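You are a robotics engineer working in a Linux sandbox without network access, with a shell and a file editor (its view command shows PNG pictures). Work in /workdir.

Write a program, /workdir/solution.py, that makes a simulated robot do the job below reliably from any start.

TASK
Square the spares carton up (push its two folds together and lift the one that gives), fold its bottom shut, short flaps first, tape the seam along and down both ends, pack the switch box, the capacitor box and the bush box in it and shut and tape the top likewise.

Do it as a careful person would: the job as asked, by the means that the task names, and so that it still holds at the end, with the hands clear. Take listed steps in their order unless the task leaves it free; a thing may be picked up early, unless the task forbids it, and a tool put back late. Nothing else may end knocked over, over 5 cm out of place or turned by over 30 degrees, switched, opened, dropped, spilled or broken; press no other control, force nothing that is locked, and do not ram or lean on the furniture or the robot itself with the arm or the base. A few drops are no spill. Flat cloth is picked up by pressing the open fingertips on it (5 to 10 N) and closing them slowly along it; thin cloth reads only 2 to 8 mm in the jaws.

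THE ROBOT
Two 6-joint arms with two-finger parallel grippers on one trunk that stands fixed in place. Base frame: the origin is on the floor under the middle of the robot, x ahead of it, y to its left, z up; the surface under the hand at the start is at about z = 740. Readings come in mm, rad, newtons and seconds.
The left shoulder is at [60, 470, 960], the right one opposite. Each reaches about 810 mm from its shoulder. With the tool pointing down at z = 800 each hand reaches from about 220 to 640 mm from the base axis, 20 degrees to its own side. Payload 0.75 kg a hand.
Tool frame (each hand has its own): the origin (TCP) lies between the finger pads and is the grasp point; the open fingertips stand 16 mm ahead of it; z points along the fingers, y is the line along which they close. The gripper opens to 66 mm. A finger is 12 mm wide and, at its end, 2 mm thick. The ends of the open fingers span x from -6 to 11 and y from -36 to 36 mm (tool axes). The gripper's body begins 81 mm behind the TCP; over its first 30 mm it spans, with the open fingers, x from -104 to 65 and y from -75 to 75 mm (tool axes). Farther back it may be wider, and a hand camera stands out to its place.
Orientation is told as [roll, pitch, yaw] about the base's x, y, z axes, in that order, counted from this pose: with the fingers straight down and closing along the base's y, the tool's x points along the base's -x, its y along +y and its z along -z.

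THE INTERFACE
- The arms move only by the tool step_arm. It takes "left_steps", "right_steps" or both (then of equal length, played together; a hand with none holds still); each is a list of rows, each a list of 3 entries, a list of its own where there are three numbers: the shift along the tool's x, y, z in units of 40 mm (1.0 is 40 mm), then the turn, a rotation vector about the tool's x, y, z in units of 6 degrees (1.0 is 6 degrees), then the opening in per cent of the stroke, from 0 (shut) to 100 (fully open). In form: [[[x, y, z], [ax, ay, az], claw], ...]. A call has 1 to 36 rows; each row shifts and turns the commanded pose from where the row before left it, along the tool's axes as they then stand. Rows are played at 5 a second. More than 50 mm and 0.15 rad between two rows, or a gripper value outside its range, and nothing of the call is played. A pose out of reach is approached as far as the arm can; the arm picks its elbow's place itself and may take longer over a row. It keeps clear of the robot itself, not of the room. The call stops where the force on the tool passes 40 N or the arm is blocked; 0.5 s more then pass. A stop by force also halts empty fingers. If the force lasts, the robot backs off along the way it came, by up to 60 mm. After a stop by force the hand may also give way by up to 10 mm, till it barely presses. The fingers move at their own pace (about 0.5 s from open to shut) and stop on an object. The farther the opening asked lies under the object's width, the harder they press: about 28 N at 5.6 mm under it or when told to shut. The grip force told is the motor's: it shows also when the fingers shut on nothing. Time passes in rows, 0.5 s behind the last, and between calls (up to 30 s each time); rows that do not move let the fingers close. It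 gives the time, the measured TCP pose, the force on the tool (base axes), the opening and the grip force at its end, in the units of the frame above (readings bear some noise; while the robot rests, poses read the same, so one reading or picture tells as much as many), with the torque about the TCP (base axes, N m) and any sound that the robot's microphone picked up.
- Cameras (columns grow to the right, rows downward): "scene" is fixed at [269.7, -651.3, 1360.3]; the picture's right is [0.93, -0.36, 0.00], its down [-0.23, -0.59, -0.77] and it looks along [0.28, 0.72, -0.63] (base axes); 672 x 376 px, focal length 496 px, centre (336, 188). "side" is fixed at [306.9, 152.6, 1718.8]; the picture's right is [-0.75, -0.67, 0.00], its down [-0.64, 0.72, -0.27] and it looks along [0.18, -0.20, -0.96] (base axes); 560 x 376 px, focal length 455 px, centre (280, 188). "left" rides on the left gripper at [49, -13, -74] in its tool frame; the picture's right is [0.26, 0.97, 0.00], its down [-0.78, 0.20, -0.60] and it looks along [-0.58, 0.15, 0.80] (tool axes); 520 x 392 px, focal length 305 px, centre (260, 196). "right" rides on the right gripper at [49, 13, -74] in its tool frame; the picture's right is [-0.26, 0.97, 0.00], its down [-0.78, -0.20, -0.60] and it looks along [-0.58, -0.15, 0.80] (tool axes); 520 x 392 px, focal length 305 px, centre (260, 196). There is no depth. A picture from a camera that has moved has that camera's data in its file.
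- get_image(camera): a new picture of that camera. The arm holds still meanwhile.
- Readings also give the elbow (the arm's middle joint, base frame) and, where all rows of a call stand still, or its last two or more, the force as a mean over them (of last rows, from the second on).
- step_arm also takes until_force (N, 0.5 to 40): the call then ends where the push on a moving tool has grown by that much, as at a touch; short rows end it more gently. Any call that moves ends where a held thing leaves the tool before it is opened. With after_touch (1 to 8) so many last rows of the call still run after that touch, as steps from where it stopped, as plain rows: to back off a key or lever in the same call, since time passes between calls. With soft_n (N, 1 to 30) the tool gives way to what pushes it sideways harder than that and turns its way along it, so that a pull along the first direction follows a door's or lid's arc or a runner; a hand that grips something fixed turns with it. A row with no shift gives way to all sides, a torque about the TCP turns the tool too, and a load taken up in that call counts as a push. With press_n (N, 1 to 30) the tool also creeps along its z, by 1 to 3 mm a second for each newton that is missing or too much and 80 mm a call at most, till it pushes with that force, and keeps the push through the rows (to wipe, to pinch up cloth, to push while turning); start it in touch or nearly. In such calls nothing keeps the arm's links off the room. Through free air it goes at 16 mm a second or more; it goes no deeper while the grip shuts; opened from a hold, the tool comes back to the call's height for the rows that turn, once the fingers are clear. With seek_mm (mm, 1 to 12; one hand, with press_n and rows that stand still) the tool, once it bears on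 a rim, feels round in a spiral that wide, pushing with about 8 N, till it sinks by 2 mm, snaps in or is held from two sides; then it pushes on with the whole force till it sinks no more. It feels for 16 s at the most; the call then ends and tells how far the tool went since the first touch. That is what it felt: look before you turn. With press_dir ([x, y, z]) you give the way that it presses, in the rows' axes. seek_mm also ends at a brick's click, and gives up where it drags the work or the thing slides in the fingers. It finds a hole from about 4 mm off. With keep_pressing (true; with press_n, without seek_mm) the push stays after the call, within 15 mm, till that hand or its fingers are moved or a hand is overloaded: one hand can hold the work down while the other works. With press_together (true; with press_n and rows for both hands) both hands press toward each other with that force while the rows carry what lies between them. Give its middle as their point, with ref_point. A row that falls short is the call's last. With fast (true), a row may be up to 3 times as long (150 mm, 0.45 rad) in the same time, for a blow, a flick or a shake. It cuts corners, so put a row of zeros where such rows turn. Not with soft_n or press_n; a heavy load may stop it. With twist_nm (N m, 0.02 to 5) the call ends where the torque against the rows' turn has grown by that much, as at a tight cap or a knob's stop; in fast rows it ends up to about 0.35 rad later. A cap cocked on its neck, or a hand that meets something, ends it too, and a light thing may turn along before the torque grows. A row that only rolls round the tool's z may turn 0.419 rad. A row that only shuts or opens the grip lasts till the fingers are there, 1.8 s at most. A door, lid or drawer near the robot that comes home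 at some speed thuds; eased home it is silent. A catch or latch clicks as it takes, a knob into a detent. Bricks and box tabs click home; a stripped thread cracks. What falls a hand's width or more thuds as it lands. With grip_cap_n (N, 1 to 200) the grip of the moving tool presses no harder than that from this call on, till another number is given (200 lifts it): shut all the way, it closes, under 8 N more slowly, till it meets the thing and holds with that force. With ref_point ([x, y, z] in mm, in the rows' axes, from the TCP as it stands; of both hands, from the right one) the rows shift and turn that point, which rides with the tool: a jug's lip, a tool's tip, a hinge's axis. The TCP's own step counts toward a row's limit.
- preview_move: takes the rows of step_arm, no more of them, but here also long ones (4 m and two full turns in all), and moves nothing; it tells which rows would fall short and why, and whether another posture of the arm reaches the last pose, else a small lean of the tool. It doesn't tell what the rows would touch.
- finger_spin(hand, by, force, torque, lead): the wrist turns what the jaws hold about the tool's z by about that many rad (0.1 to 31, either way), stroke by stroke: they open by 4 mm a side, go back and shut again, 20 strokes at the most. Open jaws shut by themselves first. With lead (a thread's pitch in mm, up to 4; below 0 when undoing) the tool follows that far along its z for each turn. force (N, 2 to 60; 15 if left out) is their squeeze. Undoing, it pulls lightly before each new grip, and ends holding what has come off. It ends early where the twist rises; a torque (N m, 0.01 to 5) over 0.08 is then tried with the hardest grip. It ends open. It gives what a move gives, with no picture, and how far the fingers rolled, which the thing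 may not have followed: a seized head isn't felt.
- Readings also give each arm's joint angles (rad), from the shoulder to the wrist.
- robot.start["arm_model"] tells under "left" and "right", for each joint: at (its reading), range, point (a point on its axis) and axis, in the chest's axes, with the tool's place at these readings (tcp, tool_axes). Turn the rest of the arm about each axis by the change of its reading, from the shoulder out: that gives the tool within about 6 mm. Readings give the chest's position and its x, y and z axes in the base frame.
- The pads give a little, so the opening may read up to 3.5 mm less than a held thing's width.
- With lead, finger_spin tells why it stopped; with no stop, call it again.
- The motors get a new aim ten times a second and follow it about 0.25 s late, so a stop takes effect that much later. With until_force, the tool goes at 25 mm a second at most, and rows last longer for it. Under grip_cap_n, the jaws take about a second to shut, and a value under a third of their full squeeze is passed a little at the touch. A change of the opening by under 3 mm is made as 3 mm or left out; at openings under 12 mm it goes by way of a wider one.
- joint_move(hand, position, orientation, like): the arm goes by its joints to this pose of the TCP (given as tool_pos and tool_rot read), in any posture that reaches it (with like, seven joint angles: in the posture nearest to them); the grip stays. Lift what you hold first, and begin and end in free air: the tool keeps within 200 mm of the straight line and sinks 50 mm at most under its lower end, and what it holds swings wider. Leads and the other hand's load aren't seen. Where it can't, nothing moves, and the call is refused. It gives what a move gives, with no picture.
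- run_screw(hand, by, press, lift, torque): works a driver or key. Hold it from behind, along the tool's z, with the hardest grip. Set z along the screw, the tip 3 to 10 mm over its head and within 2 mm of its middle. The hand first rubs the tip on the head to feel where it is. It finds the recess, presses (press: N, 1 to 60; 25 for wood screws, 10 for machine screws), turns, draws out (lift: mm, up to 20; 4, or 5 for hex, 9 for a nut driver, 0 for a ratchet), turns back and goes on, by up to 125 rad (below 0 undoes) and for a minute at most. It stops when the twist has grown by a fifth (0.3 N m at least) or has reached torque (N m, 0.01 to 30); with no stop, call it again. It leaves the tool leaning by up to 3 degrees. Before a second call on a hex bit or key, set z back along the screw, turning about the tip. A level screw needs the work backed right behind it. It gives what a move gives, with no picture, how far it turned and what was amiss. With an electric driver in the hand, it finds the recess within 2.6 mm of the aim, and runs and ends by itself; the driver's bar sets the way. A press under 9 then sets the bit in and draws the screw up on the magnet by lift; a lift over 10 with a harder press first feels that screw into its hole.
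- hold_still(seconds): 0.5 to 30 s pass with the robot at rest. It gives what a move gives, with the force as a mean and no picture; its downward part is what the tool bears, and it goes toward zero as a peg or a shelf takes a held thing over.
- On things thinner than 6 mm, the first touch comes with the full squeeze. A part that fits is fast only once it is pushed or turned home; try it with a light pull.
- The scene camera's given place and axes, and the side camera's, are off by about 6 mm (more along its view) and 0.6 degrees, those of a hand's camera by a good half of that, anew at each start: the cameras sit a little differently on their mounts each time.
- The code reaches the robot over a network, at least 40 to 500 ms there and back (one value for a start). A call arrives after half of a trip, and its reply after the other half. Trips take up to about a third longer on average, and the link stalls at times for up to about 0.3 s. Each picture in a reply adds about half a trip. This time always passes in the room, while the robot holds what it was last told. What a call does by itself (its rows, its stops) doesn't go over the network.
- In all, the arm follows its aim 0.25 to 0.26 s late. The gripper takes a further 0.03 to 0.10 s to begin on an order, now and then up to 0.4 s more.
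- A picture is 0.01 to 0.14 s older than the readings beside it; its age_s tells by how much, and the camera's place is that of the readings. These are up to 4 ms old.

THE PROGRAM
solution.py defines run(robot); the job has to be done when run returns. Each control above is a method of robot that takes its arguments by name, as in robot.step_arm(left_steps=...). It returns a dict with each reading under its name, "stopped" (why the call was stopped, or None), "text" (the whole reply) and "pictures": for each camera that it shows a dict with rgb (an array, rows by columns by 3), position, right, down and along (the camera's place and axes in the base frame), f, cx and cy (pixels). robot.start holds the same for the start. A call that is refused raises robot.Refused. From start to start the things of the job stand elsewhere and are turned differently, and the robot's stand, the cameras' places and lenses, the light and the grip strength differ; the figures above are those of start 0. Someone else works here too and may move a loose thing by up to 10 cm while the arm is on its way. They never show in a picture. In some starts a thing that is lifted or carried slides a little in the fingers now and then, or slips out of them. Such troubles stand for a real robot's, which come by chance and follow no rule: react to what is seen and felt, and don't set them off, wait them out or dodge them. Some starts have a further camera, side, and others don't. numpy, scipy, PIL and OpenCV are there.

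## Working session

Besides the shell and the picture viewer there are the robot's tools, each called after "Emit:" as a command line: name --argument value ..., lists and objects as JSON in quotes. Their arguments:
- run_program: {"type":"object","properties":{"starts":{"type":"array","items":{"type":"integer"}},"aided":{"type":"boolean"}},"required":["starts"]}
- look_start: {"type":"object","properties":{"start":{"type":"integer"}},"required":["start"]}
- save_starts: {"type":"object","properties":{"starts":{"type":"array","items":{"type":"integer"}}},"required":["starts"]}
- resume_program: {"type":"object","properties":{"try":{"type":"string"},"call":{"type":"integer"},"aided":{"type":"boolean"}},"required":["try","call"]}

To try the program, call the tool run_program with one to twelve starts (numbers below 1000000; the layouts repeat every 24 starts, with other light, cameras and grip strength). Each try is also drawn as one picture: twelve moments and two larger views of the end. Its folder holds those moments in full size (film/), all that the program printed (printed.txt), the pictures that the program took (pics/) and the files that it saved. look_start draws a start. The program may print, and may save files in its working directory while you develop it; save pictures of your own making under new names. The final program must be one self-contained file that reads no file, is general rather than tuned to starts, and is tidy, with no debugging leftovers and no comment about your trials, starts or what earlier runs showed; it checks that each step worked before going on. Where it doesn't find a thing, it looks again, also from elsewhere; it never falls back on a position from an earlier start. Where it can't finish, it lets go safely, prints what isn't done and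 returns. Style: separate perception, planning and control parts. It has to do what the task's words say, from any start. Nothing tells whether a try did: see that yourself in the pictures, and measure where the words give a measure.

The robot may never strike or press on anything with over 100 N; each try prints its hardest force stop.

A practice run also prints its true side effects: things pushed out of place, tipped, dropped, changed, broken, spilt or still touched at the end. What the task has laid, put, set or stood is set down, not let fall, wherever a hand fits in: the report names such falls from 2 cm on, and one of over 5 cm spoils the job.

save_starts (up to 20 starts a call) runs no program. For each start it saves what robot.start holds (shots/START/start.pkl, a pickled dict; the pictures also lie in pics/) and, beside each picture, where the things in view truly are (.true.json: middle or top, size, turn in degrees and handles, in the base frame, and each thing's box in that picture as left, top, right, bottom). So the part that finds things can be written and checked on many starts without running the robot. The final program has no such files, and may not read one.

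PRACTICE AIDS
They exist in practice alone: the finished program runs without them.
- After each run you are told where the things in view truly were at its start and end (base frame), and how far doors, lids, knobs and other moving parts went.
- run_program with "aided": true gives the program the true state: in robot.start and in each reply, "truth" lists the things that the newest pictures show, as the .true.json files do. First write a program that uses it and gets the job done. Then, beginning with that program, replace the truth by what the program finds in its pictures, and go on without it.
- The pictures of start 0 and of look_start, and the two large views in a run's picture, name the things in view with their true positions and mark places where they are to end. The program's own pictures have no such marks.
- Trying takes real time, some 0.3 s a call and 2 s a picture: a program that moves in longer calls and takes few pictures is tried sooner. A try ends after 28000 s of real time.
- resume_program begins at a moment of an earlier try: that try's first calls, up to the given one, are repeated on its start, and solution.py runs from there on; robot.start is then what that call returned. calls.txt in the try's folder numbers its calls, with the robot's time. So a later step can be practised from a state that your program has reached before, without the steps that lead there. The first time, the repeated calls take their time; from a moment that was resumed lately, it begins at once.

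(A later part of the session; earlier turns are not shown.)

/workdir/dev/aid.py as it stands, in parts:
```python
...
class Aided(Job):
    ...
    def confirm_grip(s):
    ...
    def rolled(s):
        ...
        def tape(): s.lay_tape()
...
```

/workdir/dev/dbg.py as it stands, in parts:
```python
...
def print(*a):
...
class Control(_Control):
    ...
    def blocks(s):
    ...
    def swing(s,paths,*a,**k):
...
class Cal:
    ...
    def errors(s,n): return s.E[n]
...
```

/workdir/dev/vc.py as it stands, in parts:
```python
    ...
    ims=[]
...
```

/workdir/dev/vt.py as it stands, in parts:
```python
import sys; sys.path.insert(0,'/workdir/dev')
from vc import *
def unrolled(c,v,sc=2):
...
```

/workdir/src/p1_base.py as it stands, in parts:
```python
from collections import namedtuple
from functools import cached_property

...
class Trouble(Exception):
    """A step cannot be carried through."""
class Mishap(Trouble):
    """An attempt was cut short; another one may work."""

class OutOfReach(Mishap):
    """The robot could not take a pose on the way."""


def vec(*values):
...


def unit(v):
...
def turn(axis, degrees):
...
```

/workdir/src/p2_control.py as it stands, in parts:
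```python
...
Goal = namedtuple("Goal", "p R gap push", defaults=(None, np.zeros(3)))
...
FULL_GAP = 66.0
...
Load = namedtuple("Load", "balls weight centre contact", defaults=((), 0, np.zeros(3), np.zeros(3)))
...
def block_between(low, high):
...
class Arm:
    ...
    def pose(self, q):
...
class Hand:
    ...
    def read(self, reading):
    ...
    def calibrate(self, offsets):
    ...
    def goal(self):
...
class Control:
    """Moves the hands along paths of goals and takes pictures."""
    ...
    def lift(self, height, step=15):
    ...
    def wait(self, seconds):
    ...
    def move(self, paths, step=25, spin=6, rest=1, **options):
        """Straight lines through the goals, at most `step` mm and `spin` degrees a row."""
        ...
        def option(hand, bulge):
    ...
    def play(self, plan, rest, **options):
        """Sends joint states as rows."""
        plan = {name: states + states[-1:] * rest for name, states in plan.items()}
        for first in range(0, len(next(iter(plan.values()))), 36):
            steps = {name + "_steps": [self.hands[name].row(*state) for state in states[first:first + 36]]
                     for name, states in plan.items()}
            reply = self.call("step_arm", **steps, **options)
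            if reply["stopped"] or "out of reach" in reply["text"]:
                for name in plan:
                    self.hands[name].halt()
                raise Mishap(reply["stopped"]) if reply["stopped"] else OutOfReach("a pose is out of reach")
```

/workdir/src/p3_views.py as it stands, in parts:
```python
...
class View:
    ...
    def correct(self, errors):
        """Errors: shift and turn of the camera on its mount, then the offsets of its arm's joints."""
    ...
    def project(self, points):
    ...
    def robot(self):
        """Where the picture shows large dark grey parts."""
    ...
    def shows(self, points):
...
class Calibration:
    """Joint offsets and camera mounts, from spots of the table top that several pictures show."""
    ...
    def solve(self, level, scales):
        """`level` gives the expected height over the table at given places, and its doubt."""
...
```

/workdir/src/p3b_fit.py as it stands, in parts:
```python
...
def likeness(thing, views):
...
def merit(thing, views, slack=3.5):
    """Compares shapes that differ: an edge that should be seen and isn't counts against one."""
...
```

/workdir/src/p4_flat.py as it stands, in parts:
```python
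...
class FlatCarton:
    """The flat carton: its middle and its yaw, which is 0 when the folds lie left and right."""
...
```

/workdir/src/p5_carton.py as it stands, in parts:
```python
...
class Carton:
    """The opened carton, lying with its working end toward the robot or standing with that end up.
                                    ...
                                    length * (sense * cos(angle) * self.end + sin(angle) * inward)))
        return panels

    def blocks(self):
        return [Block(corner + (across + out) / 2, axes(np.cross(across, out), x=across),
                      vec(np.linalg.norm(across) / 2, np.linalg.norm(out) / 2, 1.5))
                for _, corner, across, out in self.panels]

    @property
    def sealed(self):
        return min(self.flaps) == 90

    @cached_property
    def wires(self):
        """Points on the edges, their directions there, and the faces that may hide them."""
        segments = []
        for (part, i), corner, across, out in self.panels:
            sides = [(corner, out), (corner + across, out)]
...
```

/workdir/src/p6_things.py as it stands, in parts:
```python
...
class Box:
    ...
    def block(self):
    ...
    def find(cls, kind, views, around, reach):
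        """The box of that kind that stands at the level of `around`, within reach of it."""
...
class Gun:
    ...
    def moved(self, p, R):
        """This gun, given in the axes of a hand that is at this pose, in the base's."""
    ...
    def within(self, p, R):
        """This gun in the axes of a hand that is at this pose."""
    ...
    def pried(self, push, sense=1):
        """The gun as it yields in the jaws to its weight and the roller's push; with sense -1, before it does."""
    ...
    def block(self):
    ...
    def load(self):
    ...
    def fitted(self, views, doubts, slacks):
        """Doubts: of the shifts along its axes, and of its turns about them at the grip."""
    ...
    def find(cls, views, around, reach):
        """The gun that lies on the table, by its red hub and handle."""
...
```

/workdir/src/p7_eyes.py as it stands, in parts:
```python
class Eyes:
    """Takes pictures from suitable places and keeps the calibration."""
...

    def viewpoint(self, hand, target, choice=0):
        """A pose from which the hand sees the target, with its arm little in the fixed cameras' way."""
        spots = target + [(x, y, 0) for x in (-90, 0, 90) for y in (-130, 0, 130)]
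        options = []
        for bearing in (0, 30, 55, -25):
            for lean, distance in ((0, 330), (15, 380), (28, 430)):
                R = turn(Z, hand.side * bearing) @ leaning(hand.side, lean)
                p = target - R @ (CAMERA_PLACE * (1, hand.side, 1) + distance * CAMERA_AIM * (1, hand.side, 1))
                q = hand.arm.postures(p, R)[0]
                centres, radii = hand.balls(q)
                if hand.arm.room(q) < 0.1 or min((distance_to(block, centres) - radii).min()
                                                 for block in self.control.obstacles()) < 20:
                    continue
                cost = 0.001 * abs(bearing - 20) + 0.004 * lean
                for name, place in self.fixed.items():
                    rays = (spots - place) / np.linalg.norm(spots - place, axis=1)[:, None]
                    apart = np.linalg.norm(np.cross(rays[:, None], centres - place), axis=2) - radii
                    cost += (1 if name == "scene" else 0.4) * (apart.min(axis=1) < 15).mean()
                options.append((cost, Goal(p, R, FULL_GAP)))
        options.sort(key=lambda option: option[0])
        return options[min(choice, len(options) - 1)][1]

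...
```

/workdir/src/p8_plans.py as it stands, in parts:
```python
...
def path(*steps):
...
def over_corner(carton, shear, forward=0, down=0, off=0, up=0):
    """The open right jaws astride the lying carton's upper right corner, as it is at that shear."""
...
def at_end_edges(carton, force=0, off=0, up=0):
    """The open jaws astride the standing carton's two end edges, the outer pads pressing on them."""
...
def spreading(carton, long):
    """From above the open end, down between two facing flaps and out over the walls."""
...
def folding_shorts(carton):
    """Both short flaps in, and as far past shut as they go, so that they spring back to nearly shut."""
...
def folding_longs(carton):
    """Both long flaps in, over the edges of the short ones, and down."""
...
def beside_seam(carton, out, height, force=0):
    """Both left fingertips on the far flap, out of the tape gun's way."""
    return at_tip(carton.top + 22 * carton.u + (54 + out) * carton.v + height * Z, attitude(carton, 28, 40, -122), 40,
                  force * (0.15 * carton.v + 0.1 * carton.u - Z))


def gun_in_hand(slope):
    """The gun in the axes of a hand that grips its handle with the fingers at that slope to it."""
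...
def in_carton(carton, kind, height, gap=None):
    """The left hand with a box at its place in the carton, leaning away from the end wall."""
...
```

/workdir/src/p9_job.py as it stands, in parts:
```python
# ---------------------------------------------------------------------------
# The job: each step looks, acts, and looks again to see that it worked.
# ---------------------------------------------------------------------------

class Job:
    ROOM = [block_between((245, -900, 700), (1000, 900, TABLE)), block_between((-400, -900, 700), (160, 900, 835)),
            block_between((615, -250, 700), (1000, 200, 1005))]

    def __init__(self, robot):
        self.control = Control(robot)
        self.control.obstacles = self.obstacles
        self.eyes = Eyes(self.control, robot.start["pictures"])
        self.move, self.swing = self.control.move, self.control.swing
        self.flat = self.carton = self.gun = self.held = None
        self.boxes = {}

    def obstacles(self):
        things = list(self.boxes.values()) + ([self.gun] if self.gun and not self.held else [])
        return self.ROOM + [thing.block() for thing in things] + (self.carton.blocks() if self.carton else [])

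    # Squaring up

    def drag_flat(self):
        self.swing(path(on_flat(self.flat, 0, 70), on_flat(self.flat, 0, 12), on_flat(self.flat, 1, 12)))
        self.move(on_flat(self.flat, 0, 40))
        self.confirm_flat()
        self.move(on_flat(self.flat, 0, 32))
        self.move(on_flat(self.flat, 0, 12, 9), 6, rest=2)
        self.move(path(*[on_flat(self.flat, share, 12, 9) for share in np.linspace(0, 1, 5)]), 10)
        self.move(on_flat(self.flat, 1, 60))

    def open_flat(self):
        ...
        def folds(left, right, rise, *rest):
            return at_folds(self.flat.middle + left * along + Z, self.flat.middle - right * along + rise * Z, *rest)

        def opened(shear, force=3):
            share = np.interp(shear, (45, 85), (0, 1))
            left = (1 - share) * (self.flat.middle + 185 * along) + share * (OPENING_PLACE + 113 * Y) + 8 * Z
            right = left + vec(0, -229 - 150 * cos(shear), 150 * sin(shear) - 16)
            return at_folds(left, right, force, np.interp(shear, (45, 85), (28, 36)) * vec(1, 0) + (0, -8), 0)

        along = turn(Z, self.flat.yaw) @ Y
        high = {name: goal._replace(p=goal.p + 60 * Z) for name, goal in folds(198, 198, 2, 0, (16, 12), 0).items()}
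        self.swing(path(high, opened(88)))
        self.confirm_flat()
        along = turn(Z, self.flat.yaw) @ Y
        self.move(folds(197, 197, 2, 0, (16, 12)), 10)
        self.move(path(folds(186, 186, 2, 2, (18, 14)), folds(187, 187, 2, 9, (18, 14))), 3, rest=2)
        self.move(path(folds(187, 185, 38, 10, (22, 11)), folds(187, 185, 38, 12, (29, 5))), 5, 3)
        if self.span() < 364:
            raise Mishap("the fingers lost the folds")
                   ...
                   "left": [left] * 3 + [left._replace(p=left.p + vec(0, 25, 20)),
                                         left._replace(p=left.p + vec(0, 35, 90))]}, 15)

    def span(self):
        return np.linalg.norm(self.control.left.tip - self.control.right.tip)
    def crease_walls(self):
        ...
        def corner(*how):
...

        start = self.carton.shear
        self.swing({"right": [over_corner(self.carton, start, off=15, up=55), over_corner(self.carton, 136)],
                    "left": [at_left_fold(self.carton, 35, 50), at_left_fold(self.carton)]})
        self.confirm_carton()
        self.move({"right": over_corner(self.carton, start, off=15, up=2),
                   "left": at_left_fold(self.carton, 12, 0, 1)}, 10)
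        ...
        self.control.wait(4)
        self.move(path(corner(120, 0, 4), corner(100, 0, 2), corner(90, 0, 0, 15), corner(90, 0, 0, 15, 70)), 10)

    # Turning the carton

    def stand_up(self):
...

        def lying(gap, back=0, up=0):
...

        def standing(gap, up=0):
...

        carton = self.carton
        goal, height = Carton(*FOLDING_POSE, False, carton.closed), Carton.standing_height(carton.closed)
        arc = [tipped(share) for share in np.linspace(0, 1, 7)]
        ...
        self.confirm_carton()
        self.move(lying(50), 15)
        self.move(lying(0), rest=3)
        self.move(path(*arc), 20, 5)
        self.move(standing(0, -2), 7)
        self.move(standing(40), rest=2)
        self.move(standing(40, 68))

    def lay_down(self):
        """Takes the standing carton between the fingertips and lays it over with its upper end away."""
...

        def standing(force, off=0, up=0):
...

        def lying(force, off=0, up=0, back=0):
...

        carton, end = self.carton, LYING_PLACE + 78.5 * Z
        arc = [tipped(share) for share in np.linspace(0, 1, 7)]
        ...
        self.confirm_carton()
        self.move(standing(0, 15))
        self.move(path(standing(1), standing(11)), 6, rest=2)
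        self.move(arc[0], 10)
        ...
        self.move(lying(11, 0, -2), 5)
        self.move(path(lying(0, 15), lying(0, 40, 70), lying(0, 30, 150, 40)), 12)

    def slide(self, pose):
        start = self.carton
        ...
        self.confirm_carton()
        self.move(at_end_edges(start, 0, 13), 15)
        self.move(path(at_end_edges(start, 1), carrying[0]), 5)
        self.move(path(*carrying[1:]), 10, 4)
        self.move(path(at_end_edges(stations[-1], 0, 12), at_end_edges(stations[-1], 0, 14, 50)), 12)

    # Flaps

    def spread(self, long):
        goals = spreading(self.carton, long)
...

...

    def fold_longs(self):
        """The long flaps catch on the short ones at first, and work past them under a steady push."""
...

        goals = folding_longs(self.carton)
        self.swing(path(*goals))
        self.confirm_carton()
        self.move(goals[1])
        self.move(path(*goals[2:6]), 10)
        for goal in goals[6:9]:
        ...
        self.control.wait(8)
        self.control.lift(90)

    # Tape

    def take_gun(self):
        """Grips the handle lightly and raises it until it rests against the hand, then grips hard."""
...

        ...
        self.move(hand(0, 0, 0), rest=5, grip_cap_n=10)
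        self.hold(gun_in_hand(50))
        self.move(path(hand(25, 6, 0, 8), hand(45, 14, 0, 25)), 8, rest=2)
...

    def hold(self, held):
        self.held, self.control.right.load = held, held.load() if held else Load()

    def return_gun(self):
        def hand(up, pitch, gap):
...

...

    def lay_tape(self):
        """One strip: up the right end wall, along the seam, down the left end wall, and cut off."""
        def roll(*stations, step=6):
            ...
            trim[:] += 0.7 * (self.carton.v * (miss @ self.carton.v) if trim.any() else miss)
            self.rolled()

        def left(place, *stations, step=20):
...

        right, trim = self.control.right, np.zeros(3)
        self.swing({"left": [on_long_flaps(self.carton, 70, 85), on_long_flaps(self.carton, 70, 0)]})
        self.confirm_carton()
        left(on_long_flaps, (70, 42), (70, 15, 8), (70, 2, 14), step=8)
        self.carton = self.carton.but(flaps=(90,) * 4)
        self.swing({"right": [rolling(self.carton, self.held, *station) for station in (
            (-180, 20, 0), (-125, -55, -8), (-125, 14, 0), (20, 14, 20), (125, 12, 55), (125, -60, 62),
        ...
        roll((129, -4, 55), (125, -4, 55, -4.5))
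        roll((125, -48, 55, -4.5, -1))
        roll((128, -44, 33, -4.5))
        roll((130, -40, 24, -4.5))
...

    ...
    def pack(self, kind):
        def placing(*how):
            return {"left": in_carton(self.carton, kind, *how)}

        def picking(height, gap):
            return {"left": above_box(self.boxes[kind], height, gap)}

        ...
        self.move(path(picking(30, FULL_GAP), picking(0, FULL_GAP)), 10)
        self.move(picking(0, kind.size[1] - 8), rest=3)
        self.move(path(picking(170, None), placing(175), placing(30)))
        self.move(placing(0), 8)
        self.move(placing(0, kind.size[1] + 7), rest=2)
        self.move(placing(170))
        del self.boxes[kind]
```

View /workdir/view/a.png

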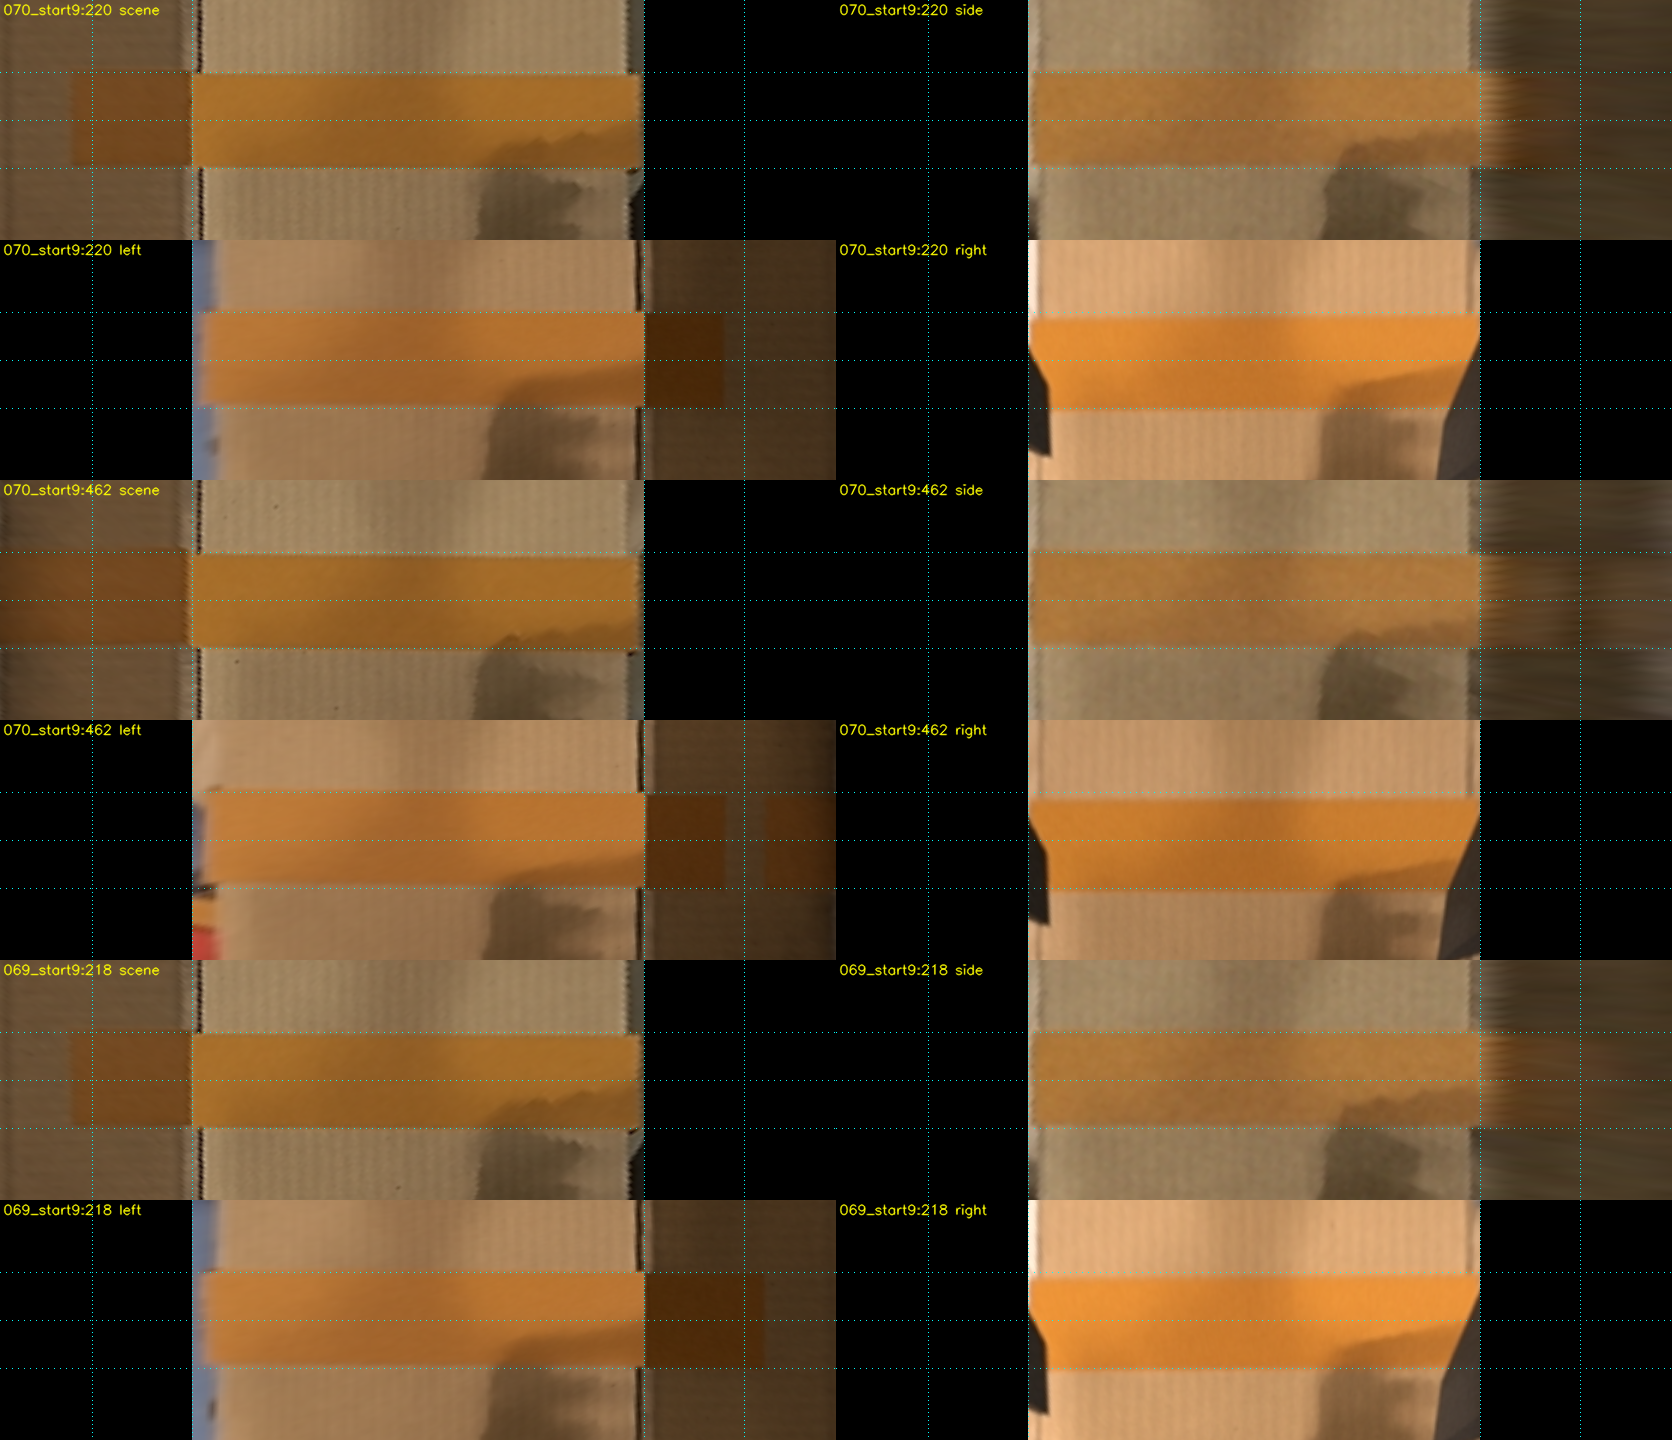

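```bash
cd /workdir; cat > /tmp/a.py <<'E'
import sys; sys.path.insert(0,'/workdir/dev')
from vt import *
for a in ('070_start9:220','070_start9:462'):
    run,n=a.split(':'); d=U(run,n); V=d['views']; g=d['keep']['job']['carton']; c=Carton.find(V,[g.but(flaps=(90,)*4)])
    for v in V:
        im=unrolled(c,v,1).astype(float); f=np.log((im[...,0]+8)/(im[...,2]+8)); p=np.median(f[44:76],0)-np.median(np.r_[f[12:28],f[92:108]],0)
        print(a,v.camera,I(100*p[2:96:4]),I(100*p[100:322:20]),I(100*p[324::4]))
E
python3 /tmp/a.py
```

```text
070_start9:220 scene [0 0 0 0 1 0 0 1 12 43 52 51 51 51 53 52 51 52 55 53 53 55 52 78] [61 75 74 74 71 71 73 76 74 74 74 50] [0 0 0 0 0 0 0 0 0 0 0 0 0 0 0 0 0 0 0 0 0 0 0 0]
070_start9:220 side [0 0 0 0 0 0 0 0 0 0 0 0 0 0 0 0 0 0 0 0 0 0 0 0] [51 56 53 49 49 45 45 47 47 47 50 49] [35 35 38 42 43 41 35 30 25 22 19 16 14 11 9 6 3 2 1 0 0 -1 -1 -1]
070_start9:220 left [0 0 0 0 0 0 0 0 0 0 0 0 0 0 0 0 0 0 0 0 0 0 0 0] [51 53 53 54 55 54 57 61 59 58 59 37] [111 86 89 85 85 82 83 83 83 68 5 0 2 0 0 1 0 0 -1 -2 0 0 0 2]
070_start9:220 right [0 0 0 0 0 0 0 0 0 0 0 0 0 0 0 0 0 0 0 0 0 0 0 0] [94 75 75 75 75 74 73 71 68 66 70 7] [0 0 0 0 0 0 0 0 0 0 0 0 0 0 0 0 0 0 0 0 0 0 0 0]
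070_start9:462 scene [48 47 47 45 46 47 49 48 47 48 47 48 47 48 48 49 50 50 49 50 52 51 65 55] [74 77 77 75 73 74 73 73 76 76 79 47] [0 0 0 0 0 0 0 0 0 0 0 0 0 0 0 0 0 0 0 0 0 0 0 0]
070_start9:462 side [0 0 0 0 0 0 0 0 0 0 0 0 0 0 0 0 0 0 0 0 0 0 0 0] [51 54 52 51 48 44 46 46 42 47 49 40] [40 41 40 36 28 21 16 11 11 13 16 19 20 22 19 17 14 12 12 14 16 17 18 18]
070_start9:462 left [0 0 0 0 0 0 0 0 0 0 0 0 0 0 0 0 0 0 0 0 0 0 0 0] [-45 53 52 53 54 52 55 58 57 58 59 13] [90 71 72 69 69 70 71 68 69 63 7 1 1 0 5 45 57 51 53 55 52 47 50 65]
070_start9:462 right [0 0 0 0 0 0 0 0 0 0 0 0 0 0 0 0 0 0 0 0 0 0 0 0] [62 77 75 73 75 72 72 71 68 68 71 1] [0 0 0 0 0 0 0 0 0 0 0 0 0 0 0 0 0 0 0 0 0 0 0 0]
```

```bash
cd /workdir
python3 - <<'E'
s=open('src/p5_carton.py').read()
s=s.replace('''    @property
    def sealed(self):''','''    def offset(self, x, y, yaw):
        """How far its corners are at most from where they would be in that pose."""
        return np.hypot(self.x - x, self.y - y) + 135 * abs(np.radians(self.yaw - yaw))

    def holds(self, box):
        return (np.abs([self.u, self.v] @ (box.top - self.place)) < (110, 75)).all() and box.top[2] < self.top[2]

    @property
    def sealed(self):''')
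s+='''
    def bare_spots(self, views):
        """How many spots along the seam and down both ends are seen to lack tape, which is redder than the card."""
        spots = [(self.top + along * self.u + 2 * Z, Z) for along in range(-100, 101, 20)]
        spots += [(self.top + side * 113 * self.u - depth * Z, side * self.u) for side in (1, -1) for depth in (12, 28)]
        bare = 0
        for spot, normal in spots:
            points, contrasts = spot + np.outer((-14, -8, 8, 14, -44, -36, 36, 44), self.v), []
            for view in views:
                if unit(view.place - spot) @ normal > 0.3 and view.shows(points).all():
                    columns, rows = np.round(view.project(points)).astype(int).T
                    red, _, blue = cv2.blur(view.rgb, (3, 3))[rows, columns].T + 8.0
                    contrasts.append(np.median(np.log(red / blue)[:4]) - np.median(np.log(red / blue)[4:]))
            bare += bool(contrasts) and max(contrasts) < 0.2
        return bare
'''
open('src/p5_carton.py','w').write(s)

s=open('src/p7_eyes.py').read()
s=s.replace('''    def viewpoint(self, hand, target, choice=0):
        """A pose from which the hand sees the target, with its arm little in the fixed cameras' way."""''','''    def viewpoint(self, hand, target, choice=0, toward=np.zeros(3)):
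        """A pose from which the hand sees the target, rather from `toward`, and hides little from the fixed cameras."""''')
s=s.replace("cost = 0.001 * abs(bearing - 20) + 0.004 * lean\n","cost = 0.001 * abs(bearing - 20) + 0.004 * lean + 5 * toward @ R @ CAMERA_AIM\n")
s=s.replace("for bearing in (0, 30, 55, -25):","for bearing in (0, 30, 55, -25, -45):")
a=s.index("        options.sort(")
s=s[:a]+'''        if not options:
            raise Trouble("there is no place to look from")
        options.sort(key=lambda option: option[0])
        return options[min(choice, len(options) - 1)][1]

    def look_at(self, target, choice=0, toward=np.zeros(3)):
        """With both hands; the left one is rather on the side of `toward`, the right one opposite."""
        self.control.swing({name: self.viewpoint(hand, target, choice, hand.side * toward)
                            for name, hand in self.control.hands.items()})
        return self.views()

    def look_down(self, targets):
        """Each of these hands from above at its own target."""
        self.control.swing({name: self.viewpoint(self.control.hands[name], target, 0, Z)
                            for name, target in targets.items()})
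        return self.views(targets)

    def survey(self):
        """Calibrates arms and cameras on the table top. Gives the pictures that show its middle and its sides."""
        views = []
        for joints in self.SURVEY:
            self.control.swing({name: Goal(*hand.arm.pose(vec(*joints)), FULL_GAP)
                                for name, hand in self.control.hands.items()}, rest=3)
            views += [self.view(name) for name in self.control.hands]
        sides = self.look_down({"left": vec(450, 270, TABLE), "right": vec(450, -350, TABLE)})
        middle = self.look_at(vec(430, -40, TABLE))
        calibration = Calibration(views + sides[-2:] + middle)
        calibration.solve(any_level, (20, 8, 3, 1.5, 1, 0.7))
        if calibration.solve(FlatCarton.find(views + middle).level, (1.5, 1, 0.7, 0.7)) > 1.5:
            raise Trouble("the pictures do not agree with each other")
        self.calibration = calibration
        for name, hand in self.control.hands.items():
            hand.calibrate(calibration.errors(name)[6:])
        return middle, [view.correct(calibration.errors(view.camera)) for view in sides]
'''
open('src/p7_eyes.py','w').write(s)
E
grep -h "CAL miss" runs/06[157]*/log.txt | cut -c1-100; grep -h -i "held thing\|slid \|slip" runs/0[5-7]*/log.txt | grep -v SEE | sort | uniq -c | head; grep -h "SOUND" runs/070*/log.txt | sort | uniq -c
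```

```text
CAL miss 0.3 pairs 136 like 0.87 gauge [-2.2  6.6  0. ] 0.9 single [('scene', '[1 0]', 0.81), ('side
CAL miss 0.28 pairs 142 like 0.88 gauge [-2.3  5.1  0. ] 0.3 single [('scene', '[0 0]', 0.82), ('sid
CAL miss 0.19 pairs 143 like 0.88 gauge [-7.9 -1.2  0. ] -0.4 single [('scene', '[0 -1]', 0.78), ('s
CAL miss 0.19 pairs 152 like 0.88 gauge [-2.6  0.1  0. ] 0.5 single [('scene', '[1 1]', 0.8), ('side
CAL miss 0.21 pairs 141 like 0.89 gauge [0.7 4.  0. ] 0.2 single [('scene', '[0 0]', 0.89), ('side',
CAL miss 0.32 pairs 102 like 0.87 gauge [-7.4 -1.3  0. ] 0.0 single [('scene', '[0 1]', 0.78), ('sid
CAL miss 0.22 pairs 142 like 0.88 gauge [-7.   2.1  0. ] -0.1 single [('scene', '[1 -1]', 0.82), ('s
CAL miss 0.32 pairs 136 like 0.89 gauge [ 7.  -0.5  0. ] 0.2 single [('scene', '[-1 1]', 0.87), ('si
CAL miss 0.2 pairs 143 like 0.89 gauge [0.7 4.  0. ] 0.5 single [('scene', '[0 0]', 0.89), ('side', 
CAL miss 0.22 pairs 152 like 0.88 gauge [ 4.5 -5.7  0. ] -0.4 single [('scene', '[0 -1]', 0.82), ('s
CAL miss 0.21 pairs 141 like 0.88 gauge [-7.   2.1  0. ] -0.1 single [('scene', '[0 -1]', 0.82), ('s
CAL miss 0.32 pairs 141 like 0.89 gauge [ 7.  -0.5  0. ] 0.2 single [('scene', '[-1 1]', 0.87), ('si
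CAL miss 0.2 pairs 143 like 0.89 gauge [0.7 4.  0. ] 0.5 single [('scene', '[0 0]', 0.89), ('side', 
CAL miss 0.23 pairs 152 like 0.88 gauge [ 4.5 -5.7  0. ] -0.4 single [('scene', '[1 -1]', 0.81), ('s
      1    STOPPED stopped in row 3 (right hand): the held thing left the tool; the commanded pose is now the measured one
      1 dbg.Mishap: stopped in row 3 (right hand): the held thing left the tool; the commanded pose is now the measured one
     11    SOUND heard: rip
      2    SOUND heard: rip, rip
      3    SOUND heard: rip, rip, rip
      1    SOUND heard: rip, snap, rip
      2    SOUND heard: snap
```

```bash
cd /workdir; cp src/p9_job.py /tmp/p9_old.py; cat > src/p7b_scene.py <<'E'
class Scene:
    """What is known of the things on the table, and the looks that keep it known."""

    ROOM = [block_between((245, -900, 700), (1000, 900, TABLE)), block_between((-400, -900, 700), (160, 900, 835)),
            block_between((615, -250, 700), (1000, 200, 1005))]
    SEARCH_PLACES = (vec(450, 270, TABLE), vec(400, 120, TABLE), vec(480, 400, TABLE))

    def __init__(self, control, eyes):
        self.control, self.eyes = control, eyes
        self.flat = self.carton = self.gun = self.held = None
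        self.outcomes, self.boxes, self.packed, self.taped = [], {}, [], False

    def obstacles(self):
        things = list(self.boxes.values()) + ([self.gun] if self.gun and not self.held else [])
        return self.ROOM + [thing.block() for thing in things] + (self.carton.blocks() if self.carton else [])

    def survey(self):
        middle, sides = self.eyes.survey()
        self.flat = FlatCarton.find(middle)
        if self.flat.likeness < 0.68:
            self.look()
        self.gun = self.search("the tape gun", Gun.find, "right", sides, vec(450, -350, TABLE), 300)
        for kind in BOXES:
            self.boxes[kind] = self.search("the " + kind.name, partial(Box.find, kind), "left", sides,
                                           vec(450, 250, TABLE + 4), 300)

    def search(self, name, find, hand, views, around, reach):
        """Finds a thing in these views, or else looks for it from other places."""
        thing = find(views, around, reach)
        for place in (around, *(place * (1, self.control.hands[hand].side, 1) for place in self.SEARCH_PLACES)):
            if thing.likeness < 0.14:
                thing = find(self.eyes.look_down({hand: place}), place, 300)
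        if thing.likeness < 0.14:
            raise Trouble(name + " is not to be found")
        return thing

    def expect(self, *cartons):
        """The carton is about to become one of these, unless it stays as it is."""
        self.outcomes = [*cartons, self.carton] if self.carton else list(cartons)

    def done(self):
        self.carton = self.outcomes[0]

    def look(self):
        """Finds the carton afresh, and sees whether a shut end is taped all along."""
        guesses = self.outcomes or ([self.carton] if self.carton else [])
        target = guesses[0].centre if guesses else self.flat.middle
        toward = guesses[0].u if guesses and guesses[0].sealed else np.zeros(3)
        for choice in (0, 3, 7):
            views = self.eyes.look_at(target, choice, toward)
            if self.flat and (flat := FlatCarton.find(views)).likeness > 0.68:
                self.flat, self.carton, self.outcomes = flat, None, []
                return
            if guesses and (carton := Carton.find(views, guesses)).likeness > 0.14:
                self.flat, self.carton, self.outcomes = None, carton, []
                if carton.shear < 22:
                    self.flat, self.carton = FlatCarton(*carton.centre[:2], carton.yaw), None
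                self.taped = carton.sealed and not carton.bare_spots(views)
                return
        raise Trouble("the carton is not to be seen as it should be")

    def confirm_flat(self):
        seen = FlatCarton.find(self.eyes.views())
        if seen.likeness > 0.6 and np.linalg.norm(seen.middle - self.flat.middle) + 3 * abs(seen.yaw - self.flat.yaw) > 9:
            raise Mishap("the carton was moved")

    def confirm_carton(self):
        views, carton = self.eyes.views(), self.carton
        if likeness(carton, views) < 0.18:
            seen = Carton.find(views, [carton], flaps=False)
            if seen.offset(carton.x, carton.y, carton.yaw) > 9 and merit(seen, views) > merit(carton, views) + 12:
                raise Mishap("the carton was moved")

    def confirm_gun(self):
        before, place = self.gun, self.control.right.p
        self.gun = self.search("the tape gun", Gun.find, "right", self.eyes.views(["right"]), before.at(Gun.ROLL), 140)
        if np.linalg.norm(self.gun.at(Gun.GRIP) - before.at(Gun.GRIP)) + np.linalg.norm(self.control.right.p - place) > 15:
            raise Mishap("the tape gun was moved")

    def confirm_box(self, kind):
        before, place = self.boxes[kind], self.control.left.p
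        self.boxes[kind] = box = self.search("the " + kind.name, partial(Box.find, kind), "left",
                                             self.eyes.views(["left"]), before.top - kind.size[2] * Z, 120)
        if np.linalg.norm(box.top - before.top) + np.linalg.norm(self.control.left.p - place) > 12:
            raise Mishap(f"the {kind.name} was moved")

    def confirm_packed(self, kind):
        box = Box.find(kind, self.eyes.views(["left"]), self.carton.place + 6 * Z, 110)
        if box.likeness < 0.1 or not self.carton.holds(box):
            raise Mishap(f"the {kind.name} is not in the carton")
        del self.boxes[kind]
        self.packed.append(box)

    def hold(self, held):
        self.held, self.control.right.load = held, held.load() if held else Load()

    def measure_grip(self):
        """Sees how the gun sits in the hand."""
        hand = self.control.right
        gun = self.held.moved(hand.p, hand.R).pried(np.zeros(3))
        gun = gun.fitted(self.eyes.views(), (8, 3, 6, 4, 6, 5), (10, 7, 5, 3, 2, 1.5))
        if gun.likeness < 0.14:
            raise Mishap("the tape gun has shifted in the hand")
        self.hold(gun.pried(np.zeros(3), -1).within(hand.p, hand.R))
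E
python3 - <<'E'
s=open('/tmp/p9_old.py').read()
a=s.index("    # Squaring up")
s='''# ---------------------------------------------------------------------------
# Control: the pieces of work.
# ---------------------------------------------------------------------------

class Worker:
    def __init__(self, control, scene):
        self.control, self.scene = control, scene
        self.move, self.swing = control.move, control.swing

    def withdraw(self):
        """Takes the hands off the work after a mishap, and lays the tape gun down if it is still held."""
        hands = self.control.hands
        if self.scene.held and not 17 < hands["right"].opening < 30:
            self.scene.hold(None)
        for _ in range(3):
            with suppress(Mishap):
                self.move({name: Goal(hand.p, hand.R, min(hand.opening + 15, FULL_GAP)) for name, hand in hands.items()
                           if not hand.load.weight}, rest=3)
                self.move({name: [Goal(hand.p - 20 * hand.R[:, 2] + 10 * Z, hand.R),
                                  Goal(hand.p - 20 * hand.R[:, 2] + np.clip(1060 - hand.p[2], 10, 110) * Z, hand.R)]
                           for name, hand in hands.items()}, 12)
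                break
        if self.scene.held:
            self.return_gun()

'''+s[a:]
s=s.replace("self.confirm_","self.scene.confirm_").replace("self.hold(","self.scene.hold(").replace("self.scene.scene.","self.scene.")
def rep(a,b,n=1):
    global s
    assert s.count(a)>=1,a
    s=s.replace(a,b) if n==0 else s.replace(a,b,n)
rep('''    def drag_flat(self):
''','''    def drag_flat(self):
        flat = self.scene.flat
''')
rep("self.flat.middle + left * along + Z, self.flat.middle - right","flat.middle + left * along + Z, flat.middle - right")
rep('''        along = turn(Z, self.flat.yaw) @ Y
        high''','''        flat = self.scene.flat
        along = turn(Z, flat.yaw) @ Y
        high''')
rep('''        along = turn(Z, self.flat.yaw) @ Y
''','''        self.scene.expect(*[Carton(*OPENING_PLACE[:2], 0, True, False, shear) for shear in (38, 26, 50)])
''')
rep("self.flat","flat",0)
rep('''left._replace(p=left.p + vec(0, 35, 90))]}, 15)
''','''left._replace(p=left.p + vec(0, 35, 90))]}, 15)
        self.scene.done()
''')
rep("        start = self.carton.shear\n","        carton = self.scene.carton\n        start = carton.shear\n")
rep('''        self.move({"right": over_corner(self.carton, start, off=15, up=2),''','''        self.scene.expect(*[carton.but(shear=shear) for shear in (89, 75, 60)])
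        self.move({"right": over_corner(self.carton, start, off=15, up=2),''')
rep('''corner(90, 0, 0, 15, 70)), 10)
''','''corner(90, 0, 0, 15, 70)), 10)
        self.scene.done()
''')
rep("        carton = self.carton\n        goal, height","        carton = self.scene.carton\n        goal, height")
rep("        self.move(lying(50), 15)\n        self.move(lying(0), rest=3)\n","        self.scene.expect(goal)\n        self.move(lying(50), 15)\n        self.move(lying(0), rest=3)\n")
rep("        self.move(standing(40, 68))\n","        self.move(standing(40, 68))\n        self.scene.done()\n")
rep("carton, end = self.carton, LYING","carton, end = self.scene.carton, LYING")
rep("        self.move(standing(0, 15))\n","        self.scene.expect(Carton(*LYING_PLACE[:2], 0, True, True))\n        self.move(standing(0, 15))\n")
rep("lying(0, 30, 150, 40)), 12)\n","lying(0, 30, 150, 40)), 12)\n        self.scene.done()\n")
rep("        start = self.carton\n","        start = self.scene.carton\n")
rep("        self.move(at_end_edges(start, 0, 13), 15)\n","        self.scene.expect(stations[-1])\n        self.move(at_end_edges(start, 0, 13), 15)\n")
rep("at_end_edges(stations[-1], 0, 14, 50)), 12)\n","at_end_edges(stations[-1], 0, 14, 50)), 12)\n        self.scene.done()\n")
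a=s.index("    def spread(self"); b=s.index("    def fold_longs(")
s=s[:a]+'''    def approach_flaps(self, goals, long, angle):
        carton = self.scene.carton
        self.swing(path(*goals))
        self.scene.confirm_carton()
        self.scene.expect(carton.but(flaps=(87 if angle > 0 else carton.flaps[0], 87 if angle > 0 else carton.flaps[1], angle, angle) if long else (angle, angle, *carton.flaps[2:])))
        self.move(goals[1])

    def spread(self, long):
        goals = spreading(self.scene.carton, long)
        self.approach_flaps(goals, long, -53)
        self.move(path(*goals[2:]), 10)
        self.control.wait(3)
        self.control.lift(100)
        self.scene.done()

    def fold_shorts(self):
        goals = folding_shorts(self.scene.carton)
        self.approach_flaps(goals, False, 81)
        self.move(path(*goals[2:]), 10)
        self.control.wait(8)
        self.move(path(*[{name: Goal(goal.p, goal.R) for name, goal in goals[i].items()} for i in (-3, -5, -6)]), 15)
        self.control.lift(70)
        self.scene.done()

'''+s[b:]
rep('''        goals = folding_longs(self.carton)
        self.swing(path(*goals))
        self.scene.confirm_carton()
        self.move(goals[1])
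''','''        carton = self.scene.carton
        goals = folding_longs(carton)
        self.approach_flaps(goals, True, 52)
''')
rep("        self.control.lift(90)\n","        self.control.lift(90)\n        self.scene.done()\n")
rep('''    def take_gun(self):''','''    def tape(self):
        self.take_gun()
        self.lay_tape()
        self.return_gun()

    def take_gun(self):''')
rep("self.gun","self.scene.gun",0)
rep('''        self.scene.hold(gun_in_hand(50))
        self.move(path(hand(25, 6, 0, 8), hand(45, 14, 0, 25)), 8, rest=2)
        self.move(hand(45, 14, 0, 25), rest=2, grip_cap_n=200)
        self.scene.hold(gun_in_hand(42))
''','''        self.scene.hold(gun_in_hand(50))
        with suppress(Slip):
            self.move(path(hand(25, 6, 0, 8), hand(45, 14, 0, 25)), 8, rest=2)
        self.move(hand(45, 14, 0, 25), rest=2, grip_cap_n=200)
        self.scene.hold(gun_in_hand(42))
        if not 17 < self.control.right.opening < 25:
            raise Mishap("the handle is not square in the jaws")
''')
a=s.index("    def hold(self, held)"); b=s.index("    def return_gun")
s=s[:a]+s[b:]
rep("self.held","self.scene.held",0)
rep("            self.rolled()\n","")
rep("        right, trim = self.control.right, np.zeros(3)\n","        carton, right, trim = self.scene.carton, self.control.right, np.zeros(3)\n")
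rep("        self.carton = self.carton.but(flaps=(90,) * 4)\n","        self.scene.expect(carton.but(flaps=(90,) * 4))\n        self.scene.done()\n")
rep("self.scene.confirm_grip()","self.scene.measure_grip()")
rep("roll((125, -48, 55, -4.5, -1))","roll((125, -55, 55, -4.5, -1))")
rep("roll((128, -44, 33, -4.5))","roll((128, -48, 33, -4.5))")
rep("in_carton(self.carton,","in_carton(self.scene.carton,")
rep("self.boxes[kind], height","self.scene.boxes[kind], height")
rep("        del self.boxes[kind]\n","        self.scene.confirm_packed(kind)\n")
rep('''        self.move(picking(0, kind.size[1] - 8), rest=3)
''','''        self.move(picking(0, kind.size[1] - 8), rest=3)
        if abs(self.control.left.opening - kind.size[1] + 1.5) > 4:
            raise Mishap(f"the {kind.name} is not square in the jaws")
''')
rep("self.carton","carton",0)
open('src/p9_job.py','w').write(s)
s=open('src/p1_base.py').read()
s=s.replace("from collections import namedtuple\nfrom functools import cached_property","from collections import Counter, namedtuple\nfrom contextlib import suppress\nfrom functools import cached_property, partial")
s=s.replace('''class OutOfReach(''','''class Slip(Mishap):
    """The robot felt a held thing go."""


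class OutOfReach(''')
open('src/p1_base.py','w').write(s)
s=open('src/p2_control.py').read()
s=s.replace('''                raise Mishap(reply["stopped"]) if reply["stopped"] else OutOfReach("a pose is out of reach")''','''                if not reply["stopped"]:
                    raise OutOfReach("a pose is out of reach")
                raise (Slip if "left the tool" in reply["stopped"] else Mishap)(reply["stopped"])''')
open('src/p2_control.py','w').write(s)
E
cat > src/p9b_run.py <<'E'
# ---------------------------------------------------------------------------
# The job: look, choose the step that the carton's state calls for, do it, look again.
# ---------------------------------------------------------------------------

TRIES = 5


def next_step(scene, worker):
    """The name of what is to be done next and the work that does it, or None when all is done."""
    carton = scene.carton
    if scene.flat:
        if np.linalg.norm(scene.flat.middle - FLAT_PLACE) + 3 * abs(scene.flat.yaw) > 25:
            return "draw the flat carton near", worker.drag_flat
        return "open the carton", worker.open_flat
    if carton.lying:
        if carton.shear < 85:
            return "square the carton", worker.crease_walls
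        return "stand the carton up", worker.stand_up
    if scene.taped:
        if carton.closed:
            return None
        if carton.offset(*TIPPING_POSE) > 25:
            return "turn the carton to face the robot", partial(worker.slide, TIPPING_POSE)
        return "lay the carton over", worker.lay_down
    if carton.closed and scene.boxes:
        if max(carton.flaps[2:]) > -35:
            return "spread the long flaps", partial(worker.spread, True)
        if max(carton.flaps[:2]) > -35:
            return "spread the short flaps", partial(worker.spread, False)
        kind = next(iter(scene.boxes))
        return "pack the " + kind.name, partial(worker.pack, kind)
    if max(carton.flaps[2:]) < 25 and min(carton.flaps[:2]) < 74:
        return "fold the short flaps", worker.fold_shorts
    if min(carton.flaps[2:]) < 40:
        return "fold the long flaps", worker.fold_longs
    if carton.offset(*TAPING_POSE) > 18:
        return "turn the carton for taping", partial(worker.slide, TAPING_POSE)
    return "tape the seam", worker.tape


def left_undone(scene):
    carton, undone = scene.carton, []
    if not carton or carton.shear < 80:
        undone.append("squaring the carton")
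    if not (carton and (carton.closed or scene.taped)):
        undone.append("shutting and taping the bottom")
    undone += [f"packing the {kind.name}" for kind in BOXES if kind not in [box.kind for box in scene.packed]]
    if not (carton and carton.closed and scene.taped):
        undone.append("shutting and taping the top")
    return undone


def work_through(scene, worker):
    tries = Counter()
    while step := next_step(scene, worker):
        name, work = step
        key = name, bool(scene.carton and scene.carton.closed)
        tries[key] += 1
        if tries[key] > TRIES:
            raise Trouble(f"could not {name}")
        print(name)
        try:
            work()
        except Mishap as mishap:
            print("  cut short:", mishap)
            worker.withdraw()
        scene.look()


def run(robot):
    control = Control(robot)
    scene = Scene(control, Eyes(control, robot.start["pictures"]))
    worker = Worker(control, scene)
    control.obstacles = scene.obstacles
    try:
        scene.survey()
        work_through(scene, worker)
        print("done")
    except (Trouble, robot.Refused) as trouble:
        print(f"stopped: {trouble}. Not done: {'; '.join(left_undone(scene))}")
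        with suppress(Trouble, robot.Refused):
            worker.withdraw()
E
git diff 2>/dev/null; sed -n 1,400p src/p9_job.py | grep -n "carton" | head -80
```

```text
39:        """Pushes the folds together, lifts the right one, and follows it up as the carton gives."""
85:            return {"right": over_corner(carton, *how)}
87:        carton = self.scene.carton
88:        start = carton.shear
89:        self.swing({"right": [over_corner(carton, start, off=15, up=55), over_corner(carton, 136)],
90:                    "left": [at_left_fold(carton, 35, 50), at_left_fold(carton)]})
91:        self.scene.confirm_carton()
92:        self.scene.expect(*[carton.but(shear=shear) for shear in (89, 75, 60)])
93:        self.move({"right": over_corner(carton, start, off=15, up=2),
94:                   "left": at_left_fold(carton, 12, 0, 1)}, 10)
95:        self.move(corner(start, 3) | {"left": at_left_fold(carton, 0, 0, 2)}, 6)
98:        self.move({"left": [at_left_fold(carton, 35, 35), at_left_fold(carton, 140, 150, 0, 30)]})
104:    # Turning the carton
107:        """Pinches both short flaps of the lying carton and sets it on its other end."""
109:            centre = carton.centre + (goal.centre - carton.centre) * share
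111:            return by_short_flaps(centre, carton.yaw + (goal.yaw - carton.yaw) * share, 90 * share, 0, force=0.6)
114:            return by_short_flaps(carton.centre + up * Z, carton.yaw, 0, gap, back)
119:        carton = self.scene.carton
120:        goal, height = Carton(*FOLDING_POSE, False, carton.closed), Carton.standing_height(carton.closed)
124:        self.scene.confirm_carton()
135:        """Takes the standing carton between the fingertips and lays it over with its upper end away."""
137:            centre = carton.centre + (end - carton.centre) * share
139:            return by_end_walls(centre, carton.yaw * (1 - share), 90 * share, 11)
142:            return by_end_walls(carton.centre + up * Z, carton.yaw, 0, force, off)
147:        carton, end = self.scene.carton, LYING_PLACE + 78.5 * Z
150:        self.scene.confirm_carton()
161:        start = self.scene.carton
165:        self.scene.confirm_carton()
176:        carton = self.scene.carton
178:        self.scene.confirm_carton()
179:        self.scene.expect(carton.but(flaps=(87 if angle > 0 else carton.flaps[0], 87 if angle > 0 else carton.flaps[1], angle, angle) if long else (angle, angle, *carton.flaps[2:])))
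183:        goals = spreading(self.scene.carton, long)
191:        goals = folding_shorts(self.scene.carton)
203:            return (left - right) @ carton.v
205:        carton = self.scene.carton
206:        goals = folding_longs(carton)
262:            goals = [rolling(carton, self.scene.held, *station) for station in stations]
265:            trim[:] += 0.7 * (carton.v * (miss @ carton.v) if trim.any() else miss)
268:            self.move({"left": [place(carton, *station) for station in stations]}, step)
270:        carton, right, trim = self.scene.carton, self.control.right, np.zeros(3)
271:        self.swing({"left": [on_long_flaps(carton, 70, 85), on_long_flaps(carton, 70, 0)]})
272:        self.scene.confirm_carton()
274:        self.scene.expect(carton.but(flaps=(90,) * 4))
276:        self.swing({"right": [rolling(carton, self.scene.held, *station) for station in (
287:        self.swing({"left": [beside_seam(carton, 100, 55), beside_seam(carton, 0, 1)]})
304:            return {"left": in_carton(self.scene.carton, kind, *how)}
```

```bash
cd /workdir; df -h /workdir | tail -1; du -sh runs; ls runs/070_start9/pics | head -5; ls runs/070_start9/pics | wc -l; free -g | head -2; sed -n 1,6p runs/070_start9/calls.txt
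```

```text
/dev/vda        252G  4.1G   78G   5% /
1.9G	runs
196_right.json
196_right.png
198_scene.json
198_scene.png
199_side.json
310
               total        used        free      shared  buff/cache   available
Mem:               3           0           3           0           0           3
1 2.5 s step_arm
2 2.5 s get_image
3 2.6 s get_image
4 7.8 s step_arm
5 7.9 s get_image
6 8.0 s get_image
```

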